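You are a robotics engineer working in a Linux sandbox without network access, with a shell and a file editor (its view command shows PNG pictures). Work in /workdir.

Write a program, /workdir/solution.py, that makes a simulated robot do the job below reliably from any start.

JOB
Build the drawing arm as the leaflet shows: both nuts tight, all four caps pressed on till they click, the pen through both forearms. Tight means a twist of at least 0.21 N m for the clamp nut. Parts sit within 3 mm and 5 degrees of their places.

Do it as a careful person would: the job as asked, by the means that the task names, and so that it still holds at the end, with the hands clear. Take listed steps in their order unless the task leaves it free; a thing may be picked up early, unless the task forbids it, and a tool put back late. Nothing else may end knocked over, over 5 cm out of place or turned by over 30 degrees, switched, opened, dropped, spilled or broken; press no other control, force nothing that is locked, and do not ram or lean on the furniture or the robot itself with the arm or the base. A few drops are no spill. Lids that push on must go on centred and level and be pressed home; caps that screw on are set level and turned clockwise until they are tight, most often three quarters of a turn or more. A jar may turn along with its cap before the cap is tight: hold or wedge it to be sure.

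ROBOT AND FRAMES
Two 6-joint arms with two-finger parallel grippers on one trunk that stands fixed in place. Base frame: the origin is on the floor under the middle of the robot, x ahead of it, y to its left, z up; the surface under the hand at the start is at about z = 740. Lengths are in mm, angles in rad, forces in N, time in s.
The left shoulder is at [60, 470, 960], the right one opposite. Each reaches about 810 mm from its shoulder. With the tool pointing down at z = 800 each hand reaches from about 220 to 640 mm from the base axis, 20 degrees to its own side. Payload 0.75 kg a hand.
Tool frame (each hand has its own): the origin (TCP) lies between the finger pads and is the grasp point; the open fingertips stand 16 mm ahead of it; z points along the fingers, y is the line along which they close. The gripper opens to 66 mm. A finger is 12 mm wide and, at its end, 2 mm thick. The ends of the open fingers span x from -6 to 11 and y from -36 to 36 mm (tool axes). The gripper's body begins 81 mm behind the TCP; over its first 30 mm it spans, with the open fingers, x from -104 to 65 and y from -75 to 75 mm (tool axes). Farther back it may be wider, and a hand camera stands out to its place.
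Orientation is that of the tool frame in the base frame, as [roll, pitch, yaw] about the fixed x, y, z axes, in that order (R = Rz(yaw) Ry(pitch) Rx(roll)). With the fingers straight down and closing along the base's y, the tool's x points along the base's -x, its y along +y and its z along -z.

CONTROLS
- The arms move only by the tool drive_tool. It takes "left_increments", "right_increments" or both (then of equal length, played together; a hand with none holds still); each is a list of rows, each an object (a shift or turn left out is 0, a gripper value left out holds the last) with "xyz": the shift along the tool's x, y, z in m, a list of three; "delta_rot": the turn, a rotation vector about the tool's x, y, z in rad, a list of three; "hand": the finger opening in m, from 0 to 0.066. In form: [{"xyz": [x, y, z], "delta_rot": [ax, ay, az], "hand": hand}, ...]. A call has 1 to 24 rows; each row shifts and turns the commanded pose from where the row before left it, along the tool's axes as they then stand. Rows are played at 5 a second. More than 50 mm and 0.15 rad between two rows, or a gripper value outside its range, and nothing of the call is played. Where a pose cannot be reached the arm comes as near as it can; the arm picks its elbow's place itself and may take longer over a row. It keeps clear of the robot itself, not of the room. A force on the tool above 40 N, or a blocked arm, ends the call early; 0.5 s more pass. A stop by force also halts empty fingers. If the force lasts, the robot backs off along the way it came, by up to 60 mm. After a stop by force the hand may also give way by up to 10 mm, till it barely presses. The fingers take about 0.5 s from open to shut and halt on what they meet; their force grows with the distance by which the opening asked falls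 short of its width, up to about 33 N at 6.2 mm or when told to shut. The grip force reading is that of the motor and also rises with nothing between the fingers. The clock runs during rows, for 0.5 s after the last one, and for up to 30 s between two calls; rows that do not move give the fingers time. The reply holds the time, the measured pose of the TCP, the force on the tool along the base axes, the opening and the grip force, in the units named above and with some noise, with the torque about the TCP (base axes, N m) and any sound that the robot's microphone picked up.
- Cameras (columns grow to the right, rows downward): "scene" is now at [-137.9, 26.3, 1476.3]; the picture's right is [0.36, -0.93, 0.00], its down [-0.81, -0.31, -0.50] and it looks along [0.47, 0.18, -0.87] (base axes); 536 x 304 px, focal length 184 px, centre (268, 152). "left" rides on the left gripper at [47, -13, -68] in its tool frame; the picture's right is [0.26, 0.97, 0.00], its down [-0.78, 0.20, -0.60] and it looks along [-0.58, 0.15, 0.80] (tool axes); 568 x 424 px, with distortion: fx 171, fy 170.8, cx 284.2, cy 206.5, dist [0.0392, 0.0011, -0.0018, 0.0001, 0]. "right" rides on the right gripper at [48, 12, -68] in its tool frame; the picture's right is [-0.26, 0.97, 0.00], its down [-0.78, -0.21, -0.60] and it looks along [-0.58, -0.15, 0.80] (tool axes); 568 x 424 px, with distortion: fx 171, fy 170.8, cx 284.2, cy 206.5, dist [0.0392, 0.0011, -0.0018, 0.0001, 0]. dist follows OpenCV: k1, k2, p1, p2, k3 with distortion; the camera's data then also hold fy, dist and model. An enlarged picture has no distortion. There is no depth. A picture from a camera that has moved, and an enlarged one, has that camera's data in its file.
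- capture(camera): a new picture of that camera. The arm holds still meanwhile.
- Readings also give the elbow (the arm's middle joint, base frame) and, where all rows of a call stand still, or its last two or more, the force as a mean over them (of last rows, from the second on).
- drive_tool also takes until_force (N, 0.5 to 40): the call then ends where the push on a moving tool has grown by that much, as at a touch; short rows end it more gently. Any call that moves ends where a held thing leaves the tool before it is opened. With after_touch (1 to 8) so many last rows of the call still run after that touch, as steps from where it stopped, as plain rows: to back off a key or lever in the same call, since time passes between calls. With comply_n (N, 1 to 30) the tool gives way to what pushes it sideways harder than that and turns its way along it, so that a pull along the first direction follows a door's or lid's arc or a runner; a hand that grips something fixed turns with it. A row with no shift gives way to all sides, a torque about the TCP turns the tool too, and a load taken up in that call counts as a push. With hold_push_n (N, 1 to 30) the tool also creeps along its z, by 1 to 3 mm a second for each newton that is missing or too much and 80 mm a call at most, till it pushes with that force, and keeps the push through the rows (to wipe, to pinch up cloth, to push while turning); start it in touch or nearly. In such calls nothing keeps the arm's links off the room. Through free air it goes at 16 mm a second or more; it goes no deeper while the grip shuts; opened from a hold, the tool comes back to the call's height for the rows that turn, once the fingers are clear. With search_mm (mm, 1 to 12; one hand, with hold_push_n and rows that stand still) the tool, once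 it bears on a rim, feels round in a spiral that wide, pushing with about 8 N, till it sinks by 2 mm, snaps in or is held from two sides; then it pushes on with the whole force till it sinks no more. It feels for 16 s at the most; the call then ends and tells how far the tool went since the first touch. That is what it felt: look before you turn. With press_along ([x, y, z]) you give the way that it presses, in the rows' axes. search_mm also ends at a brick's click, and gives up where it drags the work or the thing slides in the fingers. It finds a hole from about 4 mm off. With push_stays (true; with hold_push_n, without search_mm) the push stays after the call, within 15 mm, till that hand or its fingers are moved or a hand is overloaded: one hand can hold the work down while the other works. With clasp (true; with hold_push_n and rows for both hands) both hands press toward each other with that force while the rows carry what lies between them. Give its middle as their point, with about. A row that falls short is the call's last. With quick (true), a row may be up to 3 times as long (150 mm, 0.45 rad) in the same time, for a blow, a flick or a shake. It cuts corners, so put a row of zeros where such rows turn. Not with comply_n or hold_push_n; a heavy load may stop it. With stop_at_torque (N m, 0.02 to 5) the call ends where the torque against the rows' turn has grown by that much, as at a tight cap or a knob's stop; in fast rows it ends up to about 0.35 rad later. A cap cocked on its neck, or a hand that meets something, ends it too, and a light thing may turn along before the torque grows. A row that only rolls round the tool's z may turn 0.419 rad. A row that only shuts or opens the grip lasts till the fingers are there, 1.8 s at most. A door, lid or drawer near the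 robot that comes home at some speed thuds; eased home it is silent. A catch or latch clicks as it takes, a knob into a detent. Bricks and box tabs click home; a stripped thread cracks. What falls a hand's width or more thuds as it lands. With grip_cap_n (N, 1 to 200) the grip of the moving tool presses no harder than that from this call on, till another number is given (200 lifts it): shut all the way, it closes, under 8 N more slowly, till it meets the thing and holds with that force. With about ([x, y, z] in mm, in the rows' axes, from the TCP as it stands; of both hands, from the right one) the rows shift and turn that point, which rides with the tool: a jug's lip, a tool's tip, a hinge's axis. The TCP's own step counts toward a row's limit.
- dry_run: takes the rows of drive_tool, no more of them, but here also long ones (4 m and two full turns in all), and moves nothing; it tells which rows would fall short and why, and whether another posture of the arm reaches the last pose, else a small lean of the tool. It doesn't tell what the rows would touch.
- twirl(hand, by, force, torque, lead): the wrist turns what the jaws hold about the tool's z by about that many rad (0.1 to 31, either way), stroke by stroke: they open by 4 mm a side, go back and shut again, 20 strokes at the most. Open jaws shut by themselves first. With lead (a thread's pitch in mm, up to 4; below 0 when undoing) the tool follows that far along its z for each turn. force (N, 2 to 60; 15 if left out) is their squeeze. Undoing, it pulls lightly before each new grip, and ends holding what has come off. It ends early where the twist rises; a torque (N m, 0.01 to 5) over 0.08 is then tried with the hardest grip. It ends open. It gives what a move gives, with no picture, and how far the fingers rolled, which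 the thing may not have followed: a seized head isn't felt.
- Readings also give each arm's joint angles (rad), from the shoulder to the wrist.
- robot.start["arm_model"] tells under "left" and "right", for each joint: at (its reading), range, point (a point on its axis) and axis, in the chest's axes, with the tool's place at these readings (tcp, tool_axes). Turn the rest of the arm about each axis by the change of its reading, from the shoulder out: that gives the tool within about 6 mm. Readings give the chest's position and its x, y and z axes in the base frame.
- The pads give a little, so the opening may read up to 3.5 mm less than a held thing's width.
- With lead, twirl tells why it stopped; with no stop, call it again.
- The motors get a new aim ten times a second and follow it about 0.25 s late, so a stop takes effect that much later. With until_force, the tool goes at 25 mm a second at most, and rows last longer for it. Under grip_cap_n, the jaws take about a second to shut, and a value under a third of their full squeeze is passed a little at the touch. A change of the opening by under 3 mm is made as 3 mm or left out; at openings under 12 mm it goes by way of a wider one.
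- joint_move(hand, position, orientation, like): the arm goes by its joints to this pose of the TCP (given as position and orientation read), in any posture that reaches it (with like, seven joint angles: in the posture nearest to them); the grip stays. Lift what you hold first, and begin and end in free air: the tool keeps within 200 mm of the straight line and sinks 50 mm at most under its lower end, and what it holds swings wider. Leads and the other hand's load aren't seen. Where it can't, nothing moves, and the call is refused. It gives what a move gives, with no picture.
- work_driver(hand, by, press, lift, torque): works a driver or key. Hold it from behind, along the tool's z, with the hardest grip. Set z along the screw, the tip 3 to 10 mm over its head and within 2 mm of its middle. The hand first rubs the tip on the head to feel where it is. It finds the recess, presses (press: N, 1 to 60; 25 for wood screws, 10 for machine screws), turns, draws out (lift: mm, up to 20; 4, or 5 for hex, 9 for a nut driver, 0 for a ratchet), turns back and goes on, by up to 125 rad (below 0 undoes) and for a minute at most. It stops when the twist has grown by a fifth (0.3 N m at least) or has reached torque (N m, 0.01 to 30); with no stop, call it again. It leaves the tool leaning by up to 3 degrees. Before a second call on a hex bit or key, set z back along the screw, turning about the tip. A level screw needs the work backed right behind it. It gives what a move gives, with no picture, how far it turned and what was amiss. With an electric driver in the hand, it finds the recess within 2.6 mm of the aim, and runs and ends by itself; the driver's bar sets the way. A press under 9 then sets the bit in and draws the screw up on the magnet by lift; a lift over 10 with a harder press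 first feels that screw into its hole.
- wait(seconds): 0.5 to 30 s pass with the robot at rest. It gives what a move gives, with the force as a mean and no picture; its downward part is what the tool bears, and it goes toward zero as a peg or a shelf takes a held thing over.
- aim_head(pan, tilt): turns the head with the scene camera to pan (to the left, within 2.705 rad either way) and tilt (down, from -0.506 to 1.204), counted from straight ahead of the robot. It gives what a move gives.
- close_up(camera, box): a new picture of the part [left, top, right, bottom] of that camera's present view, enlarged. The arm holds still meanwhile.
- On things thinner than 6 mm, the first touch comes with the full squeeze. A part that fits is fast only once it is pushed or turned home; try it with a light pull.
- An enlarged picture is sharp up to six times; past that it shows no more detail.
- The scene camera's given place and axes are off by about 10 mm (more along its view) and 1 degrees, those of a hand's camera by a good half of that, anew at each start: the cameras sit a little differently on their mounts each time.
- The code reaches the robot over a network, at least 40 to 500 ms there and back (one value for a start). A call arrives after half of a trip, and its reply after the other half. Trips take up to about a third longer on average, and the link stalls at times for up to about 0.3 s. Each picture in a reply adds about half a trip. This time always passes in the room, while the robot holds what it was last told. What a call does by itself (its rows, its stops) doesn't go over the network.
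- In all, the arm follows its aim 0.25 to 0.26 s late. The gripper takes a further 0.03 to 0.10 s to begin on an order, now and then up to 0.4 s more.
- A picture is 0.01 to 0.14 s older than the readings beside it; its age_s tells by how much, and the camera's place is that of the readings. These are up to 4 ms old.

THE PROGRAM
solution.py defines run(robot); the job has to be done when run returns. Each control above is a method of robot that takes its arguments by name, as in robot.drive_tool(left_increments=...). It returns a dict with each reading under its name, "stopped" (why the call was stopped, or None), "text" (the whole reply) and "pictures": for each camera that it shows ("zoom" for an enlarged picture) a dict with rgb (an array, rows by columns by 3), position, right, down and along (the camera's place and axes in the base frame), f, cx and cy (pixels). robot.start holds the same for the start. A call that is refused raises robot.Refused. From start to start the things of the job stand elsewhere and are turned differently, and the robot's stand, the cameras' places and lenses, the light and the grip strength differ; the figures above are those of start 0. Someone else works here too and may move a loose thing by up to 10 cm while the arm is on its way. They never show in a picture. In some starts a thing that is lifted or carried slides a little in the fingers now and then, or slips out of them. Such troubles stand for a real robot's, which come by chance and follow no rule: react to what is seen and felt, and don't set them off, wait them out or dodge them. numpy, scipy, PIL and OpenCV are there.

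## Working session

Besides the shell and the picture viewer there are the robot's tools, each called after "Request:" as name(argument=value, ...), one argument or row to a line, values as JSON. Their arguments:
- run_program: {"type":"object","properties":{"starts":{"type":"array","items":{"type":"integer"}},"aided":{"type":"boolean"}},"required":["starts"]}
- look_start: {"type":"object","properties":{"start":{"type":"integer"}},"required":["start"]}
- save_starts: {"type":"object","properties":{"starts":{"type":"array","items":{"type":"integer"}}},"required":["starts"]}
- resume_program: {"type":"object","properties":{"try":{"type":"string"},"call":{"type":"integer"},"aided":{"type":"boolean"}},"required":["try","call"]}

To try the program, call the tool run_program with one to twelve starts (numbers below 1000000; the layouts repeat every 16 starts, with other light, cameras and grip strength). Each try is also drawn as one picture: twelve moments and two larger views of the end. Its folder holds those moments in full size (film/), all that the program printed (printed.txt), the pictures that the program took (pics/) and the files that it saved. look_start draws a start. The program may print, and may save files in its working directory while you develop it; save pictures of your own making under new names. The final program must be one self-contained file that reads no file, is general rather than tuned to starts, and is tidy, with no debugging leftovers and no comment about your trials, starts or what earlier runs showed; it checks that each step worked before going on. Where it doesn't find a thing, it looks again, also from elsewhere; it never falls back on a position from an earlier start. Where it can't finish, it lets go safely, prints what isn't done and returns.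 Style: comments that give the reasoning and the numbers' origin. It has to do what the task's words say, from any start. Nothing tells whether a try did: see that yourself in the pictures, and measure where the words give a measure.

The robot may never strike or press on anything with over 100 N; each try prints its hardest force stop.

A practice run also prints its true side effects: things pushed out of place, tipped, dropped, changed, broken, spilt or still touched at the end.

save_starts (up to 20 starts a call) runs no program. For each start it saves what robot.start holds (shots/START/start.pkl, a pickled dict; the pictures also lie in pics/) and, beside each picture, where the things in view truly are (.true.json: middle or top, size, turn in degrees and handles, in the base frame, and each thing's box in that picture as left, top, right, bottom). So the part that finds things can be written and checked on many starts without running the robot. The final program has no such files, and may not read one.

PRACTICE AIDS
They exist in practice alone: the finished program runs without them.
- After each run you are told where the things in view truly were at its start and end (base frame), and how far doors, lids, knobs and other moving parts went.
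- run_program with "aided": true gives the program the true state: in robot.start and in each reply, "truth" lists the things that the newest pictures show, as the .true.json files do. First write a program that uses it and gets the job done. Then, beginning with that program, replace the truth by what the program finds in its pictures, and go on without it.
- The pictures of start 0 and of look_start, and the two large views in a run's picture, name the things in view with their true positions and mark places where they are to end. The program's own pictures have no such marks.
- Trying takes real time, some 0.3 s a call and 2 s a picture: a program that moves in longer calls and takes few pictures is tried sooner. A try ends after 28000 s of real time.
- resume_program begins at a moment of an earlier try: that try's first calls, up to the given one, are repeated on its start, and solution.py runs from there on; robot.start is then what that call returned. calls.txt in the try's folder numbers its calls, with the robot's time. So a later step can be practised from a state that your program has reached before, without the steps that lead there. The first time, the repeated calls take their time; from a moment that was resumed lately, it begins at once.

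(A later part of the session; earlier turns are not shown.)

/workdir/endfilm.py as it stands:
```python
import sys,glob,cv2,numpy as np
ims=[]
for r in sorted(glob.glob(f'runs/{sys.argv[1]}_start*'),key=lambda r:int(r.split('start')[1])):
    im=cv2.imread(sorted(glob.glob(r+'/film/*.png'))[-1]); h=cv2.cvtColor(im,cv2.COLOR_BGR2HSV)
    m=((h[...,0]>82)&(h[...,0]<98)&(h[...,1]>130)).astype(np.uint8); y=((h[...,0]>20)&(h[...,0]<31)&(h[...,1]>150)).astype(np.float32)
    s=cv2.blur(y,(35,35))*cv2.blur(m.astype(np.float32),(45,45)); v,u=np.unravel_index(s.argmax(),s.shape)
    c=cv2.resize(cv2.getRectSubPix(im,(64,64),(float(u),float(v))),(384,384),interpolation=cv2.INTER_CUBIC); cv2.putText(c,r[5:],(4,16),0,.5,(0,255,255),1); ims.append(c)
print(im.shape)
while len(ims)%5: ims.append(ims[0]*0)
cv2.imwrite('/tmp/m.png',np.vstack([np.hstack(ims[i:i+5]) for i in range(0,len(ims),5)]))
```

Request:
run_program(
  starts=[95,96,97,98,99,100,101,102,103,104],
)

```text
start 95: the program ran to its end; ended at 2911 s after 1164 calls; force stops 0; side effects: none; picture: runs/034_start95/film.png
truly, at the start (base frame, mm): drawing slate middle [465.0, 200.0, 761.0], turned -90.0 degrees; servo motor middle [533.0, 106.0, 780.0], turned -122.0 degrees; upper arm middle [585.0, 298.0, 768.0], turned -90.0 degrees; spacer ring middle [461.0, -275.0, 755.0], turned 52.0 degrees; footed forearm middle [665.0, 282.0, 775.0], turned -90.0 degrees; servo motor middle [394.0, -153.0, 780.0], turned 39.0 degrees; upper arm middle [530.0, 298.0, 768.0], turned -90.0 degrees; spacer ring middle [520.0, -350.0, 755.0], turned -90.0 degrees; plain forearm middle [595.0, -303.0, 763.0], turned -90.0 degrees; clamp bar middle [675.0, -290.0, 762.0], turned -90.0 degrees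; felt pen middle [674.0, -420.0, 802.0], turned -90.0 degrees; shaft cap middle [534.0, 190.0, 756.0], turned -17.0 degrees; elbow cap middle [370.0, -347.0, 746.0], turned 83.0 degrees; clamp nut middle [702.0, 184.0, 757.0], turned -154.0 degrees; shaft cap middle [445.0, 89.0, 756.0], turned 8.0 degrees; elbow cap middle [455.0, -400.0, 756.0], turned -90.0 degrees
truly, at the end (base frame, mm): drawing slate middle [379.0, 5.0, 763.0], turned 93.0 degrees; servo motor middle [505.0, 42.0, 790.0], turned -86.0 degrees; upper arm middle [471.0, 64.0, 815.0], turned 138.0 degrees; spacer ring middle [446.0, 85.0, 819.0], turned -13.0 degrees; footed forearm middle [413.0, 43.0, 790.0], turned -128.0 degrees; servo motor middle [509.0, -17.0, 790.0], turned -86.0 degrees; upper arm middle [478.0, -43.0, 815.0], turned -130.0 degrees; plain forearm middle [419.0, -32.0, 821.0], turned 137.0 degrees; clamp bar middle [520.0, 14.0, 800.0], turned -86.0 degrees; felt pen middle [381.0, 3.0, 818.0], turned -63.0 degrees; shaft cap middle [499.0, -18.0, 819.0], turned 2.0 degrees; elbow cap middle [446.0, 86.0, 831.0], turned -36.0 degrees; clamp nut middle [517.0, 70.0, 810.0], turned -45.0 degrees; shaft cap middle [495.0, 42.0, 819.0], turned -37.0 degrees; elbow cap middle [458.0, -69.0, 832.0], turned 80.0 degrees; clamp nut middle [525.0, -43.0, 811.0], turned 41.0 degrees
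Could not fit the clamp bar: the clamp bar does not go on.
Could not fit the footed forearm: the footed forearm is not in the hand as it should be.
Could not press the left shaft cap home: the left shaft cap does not click.
The drawing arm is built.

start 96: the program ran to its end; ended at 2100 s after 963 calls; force stops 0; side effects: none; picture: runs/034_start96/film.png
truly, at the start (base frame, mm): drawing slate middle [365.0, 300.0, 761.0], turned -90.0 degrees; servo motor middle [291.0, 183.0, 780.0], turned -28.0 degrees; upper arm middle [485.0, 397.0, 768.0], turned -90.0 degrees; spacer ring middle [342.0, -90.0, 755.0], turned 53.0 degrees; footed forearm middle [565.0, 381.0, 775.0], turned -90.0 degrees; servo motor middle [363.0, -142.0, 780.0], turned -24.0 degrees; upper arm middle [430.0, 397.0, 768.0], turned -90.0 degrees; spacer ring middle [273.0, -289.0, 745.0], turned 17.0 degrees; plain forearm middle [495.0, -204.0, 763.0], turned -90.0 degrees; clamp bar middle [575.0, -190.0, 762.0], turned -90.0 degrees; felt pen middle [574.0, -320.0, 802.0], turned -90.0 degrees; shaft cap middle [450.0, 209.0, 756.0], turned -135.0 degrees; elbow cap middle [271.0, -237.0, 747.0], turned 97.0 degrees; clamp nut middle [555.0, 287.0, 757.0], turned 26.0 degrees; shaft cap middle [382.0, 201.0, 756.0], turned 138.0 degrees; elbow cap middle [244.0, -318.0, 747.0], turned 75.0 degrees
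truly, at the end (base frame, mm): drawing slate middle [339.0, -1.0, 763.0], turned 89.0 degrees; servo motor middle [468.0, 25.0, 790.0], turned -91.0 degrees; upper arm middle [437.0, 50.0, 815.0], turned 132.0 degrees; spacer ring middle [415.0, 74.0, 820.0], turned 45.0 degrees; footed forearm middle [377.0, 36.0, 791.0], turned -135.0 degrees; servo motor middle [467.0, -35.0, 790.0], turned -92.0 degrees; upper arm middle [434.0, -57.0, 815.0], turned -136.0 degrees; spacer ring middle [410.0, -79.0, 809.0], turned -147.0 degrees; plain forearm middle [375.0, -39.0, 820.0], turned 131.0 degrees; clamp bar middle [482.0, -4.0, 800.0], turned -92.0 degrees; felt pen middle [341.0, -1.0, 818.0], turned -55.0 degrees; shaft cap middle [458.0, 25.0, 819.0], turned 26.0 degrees; clamp nut middle [483.0, 52.0, 810.0], turned 164.0 degrees; shaft cap middle [457.0, -34.0, 819.0], turned -29.0 degrees; clamp nut middle [480.0, -62.0, 811.0], turned 21.0 degrees; teal t-shirt middle [650.0, -539.0, 775.0], its own corners (two of the hem, then the upper outer ends) [[655.0, -458.0, 742.0], [673.0, -534.0, 741.0], [552.0, -555.0, 741.0], [723.0, -478.0, 743.0]], the middle of its top edge [598.0, -631.0, 742.0], 17% lying open
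Could not fit the right upper arm: the right upper arm is not in its place.
Could not fit the left elbow cap: the left elbow cap is not in its place.
Could not fit the right elbow cap: something is under the left hand.
Could not fit the right elbow cap: the right elbow cap is not in its place.
The drawing arm is built.

start 97: the program ran to its end; ended at 1990 s after 955 calls; force stops 0; side effects: none; picture: runs/034_start97/film.png
truly, at the start (base frame, mm): drawing slate middle [365.0, 250.0, 761.0], turned -90.0 degrees; servo motor middle [481.0, 260.0, 780.0], turned 44.0 degrees; upper arm middle [485.0, 347.0, 768.0], turned -90.0 degrees; spacer ring middle [463.0, -135.0, 755.0], turned -165.0 degrees; footed forearm middle [565.0, 331.0, 775.0], turned -90.0 degrees; servo motor middle [351.0, -185.0, 780.0], turned -80.0 degrees; upper arm middle [430.0, 347.0, 768.0], turned -90.0 degrees; spacer ring middle [420.0, -300.0, 755.0], turned -90.0 degrees; plain forearm middle [495.0, -254.0, 763.0], turned -90.0 degrees; clamp bar middle [575.0, -240.0, 762.0], turned -90.0 degrees; felt pen middle [574.0, -370.0, 802.0], turned -90.0 degrees; shaft cap middle [359.0, 142.0, 756.0], turned -111.0 degrees; elbow cap middle [258.0, -306.0, 746.0], turned -11.0 degrees; clamp nut middle [621.0, 270.0, 757.0], turned -85.0 degrees; shaft cap middle [304.0, 77.0, 756.0], turned 149.0 degrees; elbow cap middle [355.0, -350.0, 756.0], turned -90.0 degrees
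truly, at the end (base frame, mm): drawing slate middle [325.0, 6.0, 763.0], turned 90.0 degrees; servo motor middle [455.0, 35.0, 790.0], turned -91.0 degrees; upper arm middle [421.0, -48.0, 815.0], turned -134.0 degrees; spacer ring middle [400.0, 83.0, 820.0], turned 138.0 degrees; footed forearm middle [364.0, 43.0, 791.0], turned -132.0 degrees; servo motor middle [454.0, -25.0, 790.0], turned -90.0 degrees; upper arm middle [423.0, 59.0, 815.0], turned 133.0 degrees; spacer ring middle [399.0, -71.0, 809.0], turned -59.0 degrees; plain forearm middle [364.0, -32.0, 821.0], turned 132.0 degrees; clamp bar middle [469.0, 5.0, 800.0], turned -91.0 degrees; felt pen middle [329.0, 6.0, 818.0], turned -102.0 degrees; shaft cap middle [444.0, -24.0, 819.0], turned -8.0 degrees; clamp nut middle [469.0, 62.0, 811.0], turned -116.0 degrees; shaft cap middle [445.0, 35.0, 819.0], turned 60.0 degrees; clamp nut middle [468.0, -52.0, 810.0], turned -143.0 degrees
The drawing arm is built.

start 98: the program ran to its end; ended at 1905 s after 844 calls; force stops 0; side effects: none; picture: runs/034_start98/film.png
truly, at the start (base frame, mm): drawing slate middle [365.0, 250.0, 761.0], turned -90.0 degrees; servo motor middle [313.0, 34.0, 780.0], turned 159.0 degrees; upper arm middle [485.0, 347.0, 768.0], turned -90.0 degrees; spacer ring middle [308.0, -133.0, 755.0], turned 150.0 degrees; footed forearm middle [565.0, 331.0, 775.0], turned -90.0 degrees; servo motor middle [439.0, -199.0, 780.0], turned 87.0 degrees; upper arm middle [430.0, 347.0, 768.0], turned -90.0 degrees; plain forearm middle [495.0, -254.0, 763.0], turned -90.0 degrees; clamp bar middle [575.0, -240.0, 762.0], turned -90.0 degrees; felt pen middle [574.0, -370.0, 802.0], turned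 -90.0 degrees; shaft cap middle [361.0, 168.0, 756.0], turned 156.0 degrees; elbow cap middle [355.0, -300.0, 756.0], turned -90.0 degrees; clamp nut middle [671.0, 304.0, 747.0], turned -83.0 degrees; shaft cap middle [480.0, 183.0, 756.0], turned -20.0 degrees; elbow cap middle [314.0, -451.0, 746.0], turned -10.0 degrees; clamp nut middle [456.0, -468.0, 747.0], turned 140.0 degrees
truly, at the end (base frame, mm): drawing slate middle [324.0, -2.0, 763.0], turned 86.0 degrees; servo motor middle [454.0, 18.0, 790.0], turned -94.0 degrees; upper arm middle [423.0, 43.0, 815.0], turned 131.0 degrees; spacer ring middle [402.0, 68.0, 819.0], turned 59.0 degrees; footed forearm middle [363.0, 31.0, 790.0], turned -137.0 degrees; servo motor middle [450.0, -42.0, 790.0], turned -94.0 degrees; upper arm middle [416.0, -63.0, 815.0], turned -138.0 degrees; spacer ring middle [391.0, -84.0, 809.0], turned 126.0 degrees; plain forearm middle [357.0, -43.0, 821.0], turned 129.0 degrees; clamp bar middle [465.0, -12.0, 800.0], turned -94.0 degrees; felt pen middle [325.0, -3.0, 818.0], turned 39.0 degrees; shaft cap middle [440.0, -41.0, 819.0], turned -59.0 degrees; elbow cap middle [401.0, 68.0, 831.0], turned 109.0 degrees; clamp nut middle [470.0, 44.0, 810.0], turned 119.0 degrees; shaft cap middle [444.0, 19.0, 819.0], turned -3.0 degrees; elbow cap middle [391.0, -85.0, 831.0], turned -14.0 degrees
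The drawing arm is built.

start 99: the program ran to its end; ended at 1943 s after 946 calls; force stops 0; side effects: none; picture: runs/034_start99/film.png
truly, at the start (base frame, mm): drawing slate middle [415.0, 150.0, 761.0], turned -90.0 degrees; servo motor middle [553.0, 158.0, 780.0], turned -152.0 degrees; upper arm middle [535.0, 247.0, 768.0], turned -90.0 degrees; spacer ring middle [317.0, -227.0, 745.0], turned -12.0 degrees; footed forearm middle [615.0, 231.0, 775.0], turned -90.0 degrees; servo motor middle [419.0, -283.0, 780.0], turned -115.0 degrees; upper arm middle [480.0, 247.0, 768.0], turned -90.0 degrees; spacer ring middle [470.0, -400.0, 755.0], turned -90.0 degrees; plain forearm middle [545.0, -354.0, 763.0], turned -90.0 degrees; clamp bar middle [625.0, -340.0, 762.0], turned -90.0 degrees; felt pen middle [624.0, -470.0, 802.0], turned -90.0 degrees; shaft cap middle [363.0, 178.0, 756.0], turned 0.0 degrees; elbow cap middle [447.0, -559.0, 746.0], turned 5.0 degrees; clamp nut middle [612.0, 60.0, 757.0], turned -173.0 degrees; shaft cap middle [483.0, 33.0, 756.0], turned 125.0 degrees; elbow cap middle [322.0, -452.0, 747.0], turned -89.0 degrees
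truly, at the end (base frame, mm): drawing slate middle [314.0, -14.0, 763.0], turned 94.0 degrees; servo motor middle [441.0, 24.0, 790.0], turned -86.0 degrees; upper arm middle [407.0, 46.0, 815.0], turned 137.0 degrees; spacer ring middle [383.0, 68.0, 820.0], turned -120.0 degrees; footed forearm middle [349.0, 27.0, 791.0], turned -129.0 degrees; servo motor middle [444.0, -35.0, 790.0], turned -86.0 degrees; upper arm middle [413.0, -61.0, 815.0], turned -130.0 degrees; spacer ring middle [392.0, -85.0, 809.0], turned -10.0 degrees; plain forearm middle [354.0, -49.0, 820.0], turned 136.0 degrees; clamp bar middle [457.0, -5.0, 800.0], turned -86.0 degrees; felt pen middle [317.0, -13.0, 818.0], turned -119.0 degrees; shaft cap middle [434.0, -36.0, 819.0], turned 68.0 degrees; clamp nut middle [453.0, 52.0, 811.0], turned 116.0 degrees; shaft cap middle [431.0, 24.0, 819.0], turned 164.0 degrees; clamp nut middle [460.0, -61.0, 810.0], turned -171.0 degrees
The drawing arm is built.

start 100: the program ran to its end; ended at 2288 s after 955 calls; force stops 0; side effects: none; picture: runs/034_start100/film.png
truly, at the start (base frame, mm): drawing slate middle [415.0, 200.0, 761.0], turned -90.0 degrees; servo motor middle [488.0, 89.0, 780.0], turned -90.0 degrees; upper arm middle [535.0, 297.0, 768.0], turned -90.0 degrees; footed forearm middle [615.0, 281.0, 775.0], turned -90.0 degrees; servo motor middle [284.0, -221.0, 750.0], turned -167.0 degrees; upper arm middle [480.0, 297.0, 768.0], turned -90.0 degrees; spacer ring middle [470.0, -350.0, 755.0], turned -90.0 degrees; plain forearm middle [545.0, -304.0, 763.0], turned -90.0 degrees; clamp bar middle [625.0, -290.0, 762.0], turned -90.0 degrees; felt pen middle [624.0, -420.0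, 802.0], turned -90.0 degrees; elbow cap middle [309.0, -350.0, 746.0], turned 136.0 degrees; clamp nut middle [562.0, 112.0, 757.0], turned -42.0 degrees; shaft cap middle [382.0, 84.0, 756.0], turned 67.0 degrees; elbow cap middle [457.0, -531.0, 746.0], turned 100.0 degrees; clamp nut middle [545.0, -420.0, 757.0], turned -90.0 degrees; plotter base middle [523.0, -50.0, 784.0], turned -90.0 degrees
truly, at the end (base frame, mm): drawing slate middle [325.0, 5.0, 763.0], turned 89.0 degrees; servo motor middle [455.0, 32.0, 790.0], turned -91.0 degrees; upper arm middle [420.0, -50.0, 815.0], turned -135.0 degrees; footed forearm middle [365.0, 43.0, 791.0], turned -134.0 degrees; servo motor middle [453.0, -27.0, 790.0], turned -91.0 degrees; upper arm middle [423.0, 57.0, 815.0], turned 131.0 degrees; spacer ring middle [397.0, -73.0, 809.0], turned -28.0 degrees; plain forearm middle [362.0, -33.0, 821.0], turned 130.0 degrees; clamp bar middle [468.0, 3.0, 800.0], turned -92.0 degrees; felt pen middle [330.0, 7.0, 818.0], turned -81.0 degrees; clamp nut middle [469.0, 59.0, 811.0], turned -103.0 degrees; shaft cap middle [445.0, 33.0, 819.0], turned 143.0 degrees; clamp nut middle [467.0, -55.0, 811.0], turned -6.0 degrees
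Could not bring the base within reach: the shaft cap is not where it was.
The drawing arm is built.

start 101: the program ran to its end; ended at 2455 s after 1112 calls; force stops 0; side effects: none; picture: runs/034_start101/film.png
truly, at the start (base frame, mm): drawing slate middle [365.0, 200.0, 761.0], turned -90.0 degrees; servo motor middle [435.0, 134.0, 780.0], turned 94.0 degrees; upper arm middle [485.0, 297.0, 768.0], turned -90.0 degrees; spacer ring middle [268.0, -17.0, 748.0], turned 100.0 degrees; footed forearm middle [565.0, 281.0, 775.0], turned -90.0 degrees; servo motor middle [424.0, -219.0, 780.0], turned 158.0 degrees; upper arm middle [430.0, 297.0, 768.0], turned -90.0 degrees; spacer ring middle [623.0, -505.0, 745.0], turned -49.0 degrees; plain forearm middle [495.0, -304.0, 763.0], turned -90.0 degrees; clamp bar middle [575.0, -290.0, 762.0], turned -90.0 degrees; felt pen middle [574.0, -420.0, 802.0], turned -90.0 degrees; shaft cap middle [339.0, 87.0, 756.0], turned -58.0 degrees; elbow cap middle [529.0, -505.0, 746.0], turned 148.0 degrees; clamp nut middle [582.0, 189.0, 757.0], turned -174.0 degrees; shaft cap middle [457.0, 224.0, 756.0], turned -134.0 degrees; elbow cap middle [403.0, -534.0, 746.0], turned 145.0 degrees
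truly, at the end (base frame, mm): drawing slate middle [316.0, 1.0, 763.0], turned 93.0 degrees; servo motor middle [444.0, 37.0, 790.0], turned -87.0 degrees; upper arm middle [415.0, -48.0, 815.0], turned -131.0 degrees; spacer ring middle [387.0, 82.0, 820.0], turned -113.0 degrees; footed forearm middle [353.0, 41.0, 791.0], turned -130.0 degrees; servo motor middle [446.0, -23.0, 790.0], turned -87.0 degrees; upper arm middle [410.0, 59.0, 815.0], turned 136.0 degrees; plain forearm middle [356.0, -35.0, 820.0], turned 135.0 degrees; clamp bar middle [459.0, 7.0, 800.0], turned -88.0 degrees; felt pen middle [320.0, 2.0, 818.0], turned -35.0 degrees; shaft cap middle [436.0, -23.0, 819.0], turned -176.0 degrees; elbow cap middle [387.0, 82.0, 832.0], turned 167.0 degrees; clamp nut middle [456.0, 64.0, 811.0], turned -122.0 degrees; shaft cap middle [434.0, 36.0, 819.0], turned 66.0 degrees; clamp nut middle [462.0, -50.0, 810.0], turned -83.0 degrees
Could not tighten the right nut: the right nut is not tight.
Could not tighten the left nut: the left nut is not tight.
The drawing arm is built.

start 102: the program ran to its end; ended at 2797 s after 1195 calls; force stops 0; side effects: none; picture: runs/034_start102/film.png
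truly, at the start (base frame, mm): drawing slate middle [365.0, 300.0, 761.0], turned -90.0 degrees; servo motor middle [239.0, 164.0, 750.0], turned -22.0 degrees; upper arm middle [485.0, 398.0, 768.0], turned -90.0 degrees; spacer ring middle [296.0, -42.0, 755.0], turned -39.0 degrees; footed forearm middle [565.0, 382.0, 775.0], turned -90.0 degrees; servo motor middle [414.0, 190.0, 780.0], turned 110.0 degrees; upper arm middle [430.0, 398.0, 768.0], turned -90.0 degrees; spacer ring middle [420.0, -250.0, 755.0], turned -90.0 degrees; plain forearm middle [495.0, -203.0, 763.0], turned -90.0 degrees; clamp bar middle [575.0, -190.0, 762.0], turned -90.0 degrees; felt pen middle [574.0, -320.0, 802.0], turned -90.0 degrees; shaft cap middle [332.0, 216.0, 756.0], turned 61.0 degrees; elbow cap middle [372.0, -406.0, 746.0], turned -102.0 degrees; clamp nut middle [620.0, -71.0, 757.0], turned 167.0 degrees; shaft cap middle [273.0, 18.0, 746.0], turned -70.0 degrees; elbow cap middle [522.0, -428.0, 746.0], turned 85.0 degrees
truly, at the end (base frame, mm): drawing slate middle [322.0, -48.0, 763.0], turned 88.0 degrees; servo motor middle [452.0, -21.0, 790.0], turned -92.0 degrees; upper arm middle [417.0, -104.0, 815.0], turned -135.0 degrees; spacer ring middle [397.0, 27.0, 819.0], turned 161.0 degrees; footed forearm middle [360.0, -12.0, 790.0], turned -134.0 degrees; servo motor middle [450.0, -81.0, 790.0], turned -92.0 degrees; upper arm middle [419.0, 3.0, 815.0], turned 133.0 degrees; spacer ring middle [394.0, -127.0, 810.0], turned -86.0 degrees; plain forearm middle [358.0, -88.0, 821.0], turned 132.0 degrees; clamp bar middle [464.0, -51.0, 800.0], turned -92.0 degrees; felt pen middle [324.0, -49.0, 818.0], turned 35.0 degrees; shaft cap middle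 [442.0, -21.0, 819.0], turned 151.0 degrees; elbow cap middle [397.0, 27.0, 831.0], turned -167.0 degrees; clamp nut middle [466.0, 6.0, 810.0], turned -11.0 degrees; shaft cap middle [440.0, -81.0, 819.0], turned -37.0 degrees; elbow cap middle [394.0, -127.0, 832.0], turned 110.0 degrees
Could not fit the left servo: the servo has turned in the hand.
Could not fit the left servo: the servo has turned in the hand.
Could not fit the left servo: something is under the left hand.
Could not fit the left servo: the servo has slipped.
The drawing arm is built.

start 103: the program ran to its end; ended at 2090 s after 955 calls; force stops 0; side effects: none; picture: runs/034_start103/film.png
truly, at the start (base frame, mm): drawing slate middle [415.0, 250.0, 761.0], turned -90.0 degrees; servo motor middle [456.0, 150.0, 780.0], turned -118.0 degrees; upper arm middle [535.0, 347.0, 768.0], turned -90.0 degrees; spacer ring middle [514.0, -156.0, 755.0], turned -3.0 degrees; footed forearm middle [615.0, 331.0, 775.0], turned -90.0 degrees; servo motor middle [345.0, -142.0, 780.0], turned 44.0 degrees; upper arm middle [480.0, 347.0, 768.0], turned -90.0 degrees; spacer ring middle [564.0, -459.0, 745.0], turned 87.0 degrees; plain forearm middle [545.0, -254.0, 763.0], turned -90.0 degrees; clamp bar middle [625.0, -240.0, 762.0], turned -90.0 degrees; felt pen middle [624.0, -370.0, 802.0], turned -90.0 degrees; shaft cap middle [358.0, 135.0, 756.0], turned -33.0 degrees; elbow cap middle [475.0, -493.0, 746.0], turned 84.0 degrees; clamp nut middle [634.0, 134.0, 757.0], turned -134.0 degrees; shaft cap middle [377.0, -31.0, 756.0], turned -65.0 degrees; elbow cap middle [359.0, -454.0, 746.0], turned -44.0 degrees
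truly, at the end (base frame, mm): drawing slate middle [322.0, 4.0, 763.0], turned 88.0 degrees; servo motor middle [452.0, 31.0, 790.0], turned -92.0 degrees; upper arm middle [416.0, -52.0, 815.0], turned -136.0 degrees; footed forearm middle [361.0, 41.0, 790.0], turned -135.0 degrees; servo motor middle [449.0, -30.0, 790.0], turned -91.0 degrees; upper arm middle [420.0, 55.0, 815.0], turned 132.0 degrees; spacer ring middle [392.0, -75.0, 809.0], turned -180.0 degrees; plain forearm middle [358.0, -34.0, 820.0], turned 130.0 degrees; clamp bar middle [464.0, 0.0, 800.0], turned -92.0 degrees; felt pen middle [325.0, 6.0, 818.0], turned -165.0 degrees; shaft cap middle [442.0, 31.0, 819.0], turned 8.0 degrees; clamp nut middle [466.0, 57.0, 811.0], turned 87.0 degrees; shaft cap middle [439.0, -29.0, 819.0], turned 159.0 degrees; clamp nut middle [462.0, -57.0, 811.0], turned 1.0 degrees
Could not fit the clamp bar: the right arm was stopped: stopped in row 4 (right hand): the held thing left the tool; the commanded pose is now the measured one.
Could not fit the clamp bar: the right arm was stopped: stopped in row 8 (right hand): the held thing left the tool; the commanded pose is now the measured one.
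Could not fit the right shaft cap: the shaft cap is not where it was.
Could not fit the pen: the pen is not in its place.
The drawing arm is built.

start 104: the program ran to its end; ended at 2206 s after 878 calls; force stops 0; side effects: none; picture: runs/034_start104/film.png
truly, at the start (base frame, mm): drawing slate middle [365.0, 150.0, 761.0], turned -90.0 degrees; servo motor middle [295.0, 57.0, 780.0], turned -8.0 degrees; upper arm middle [485.0, 247.0, 768.0], turned -90.0 degrees; spacer ring middle [453.0, -335.0, 755.0], turned 115.0 degrees; footed forearm middle [565.0, 231.0, 775.0], turned -90.0 degrees; servo motor middle [419.0, -273.0, 780.0], turned 16.0 degrees; upper arm middle [430.0, 247.0, 768.0], turned -90.0 degrees; spacer ring middle [420.0, -400.0, 755.0], turned -90.0 degrees; plain forearm middle [495.0, -354.0, 763.0], turned -90.0 degrees; clamp bar middle [575.0, -340.0, 762.0], turned -90.0 degrees; felt pen middle [574.0, -470.0, 802.0], turned -90.0 degrees; shaft cap middle [503.0, 98.0, 756.0], turned 26.0 degrees; elbow cap middle [355.0, -400.0, 756.0], turned -90.0 degrees; clamp nut middle [577.0, 136.0, 757.0], turned 89.0 degrees; shaft cap middle [485.0, 159.0, 756.0], turned 5.0 degrees; elbow cap middle [409.0, -556.0, 746.0], turned -25.0 degrees
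truly, at the end (base frame, mm): drawing slate middle [328.0, -16.0, 763.0], turned 92.0 degrees; servo motor middle [454.0, 19.0, 790.0], turned -88.0 degrees; upper arm middle [420.0, 41.0, 815.0], turned 137.0 degrees; spacer ring middle [396.0, 64.0, 819.0], turned -35.0 degrees; footed forearm middle [362.0, 22.0, 790.0], turned -130.0 degrees; servo motor middle [457.0, -41.0, 790.0], turned -87.0 degrees; upper arm middle [425.0, -66.0, 815.0], turned -132.0 degrees; spacer ring middle [404.0, -90.0, 809.0], turned -47.0 degrees; plain forearm middle [365.0, -53.0, 821.0], turned 136.0 degrees; clamp bar middle [469.0, -10.0, 800.0], turned 92.0 degrees; felt pen middle [328.0, -17.0, 818.0], turned -92.0 degrees; shaft cap middle [447.0, -41.0, 819.0], turned -34.0 degrees; clamp nut middle [467.0, 47.0, 810.0], turned -15.0 degrees; shaft cap middle [444.0, 19.0, 819.0], turned 15.0 degrees; elbow cap middle [403.0, -90.0, 832.0], turned -31.0 degrees; clamp nut middle [472.0, -67.0, 811.0], turned -3.0 degrees
The drawing arm is built.
```

```bash
cd /workdir && python3 endfilm.py 034
```

```text
(400, 640, 3)
```

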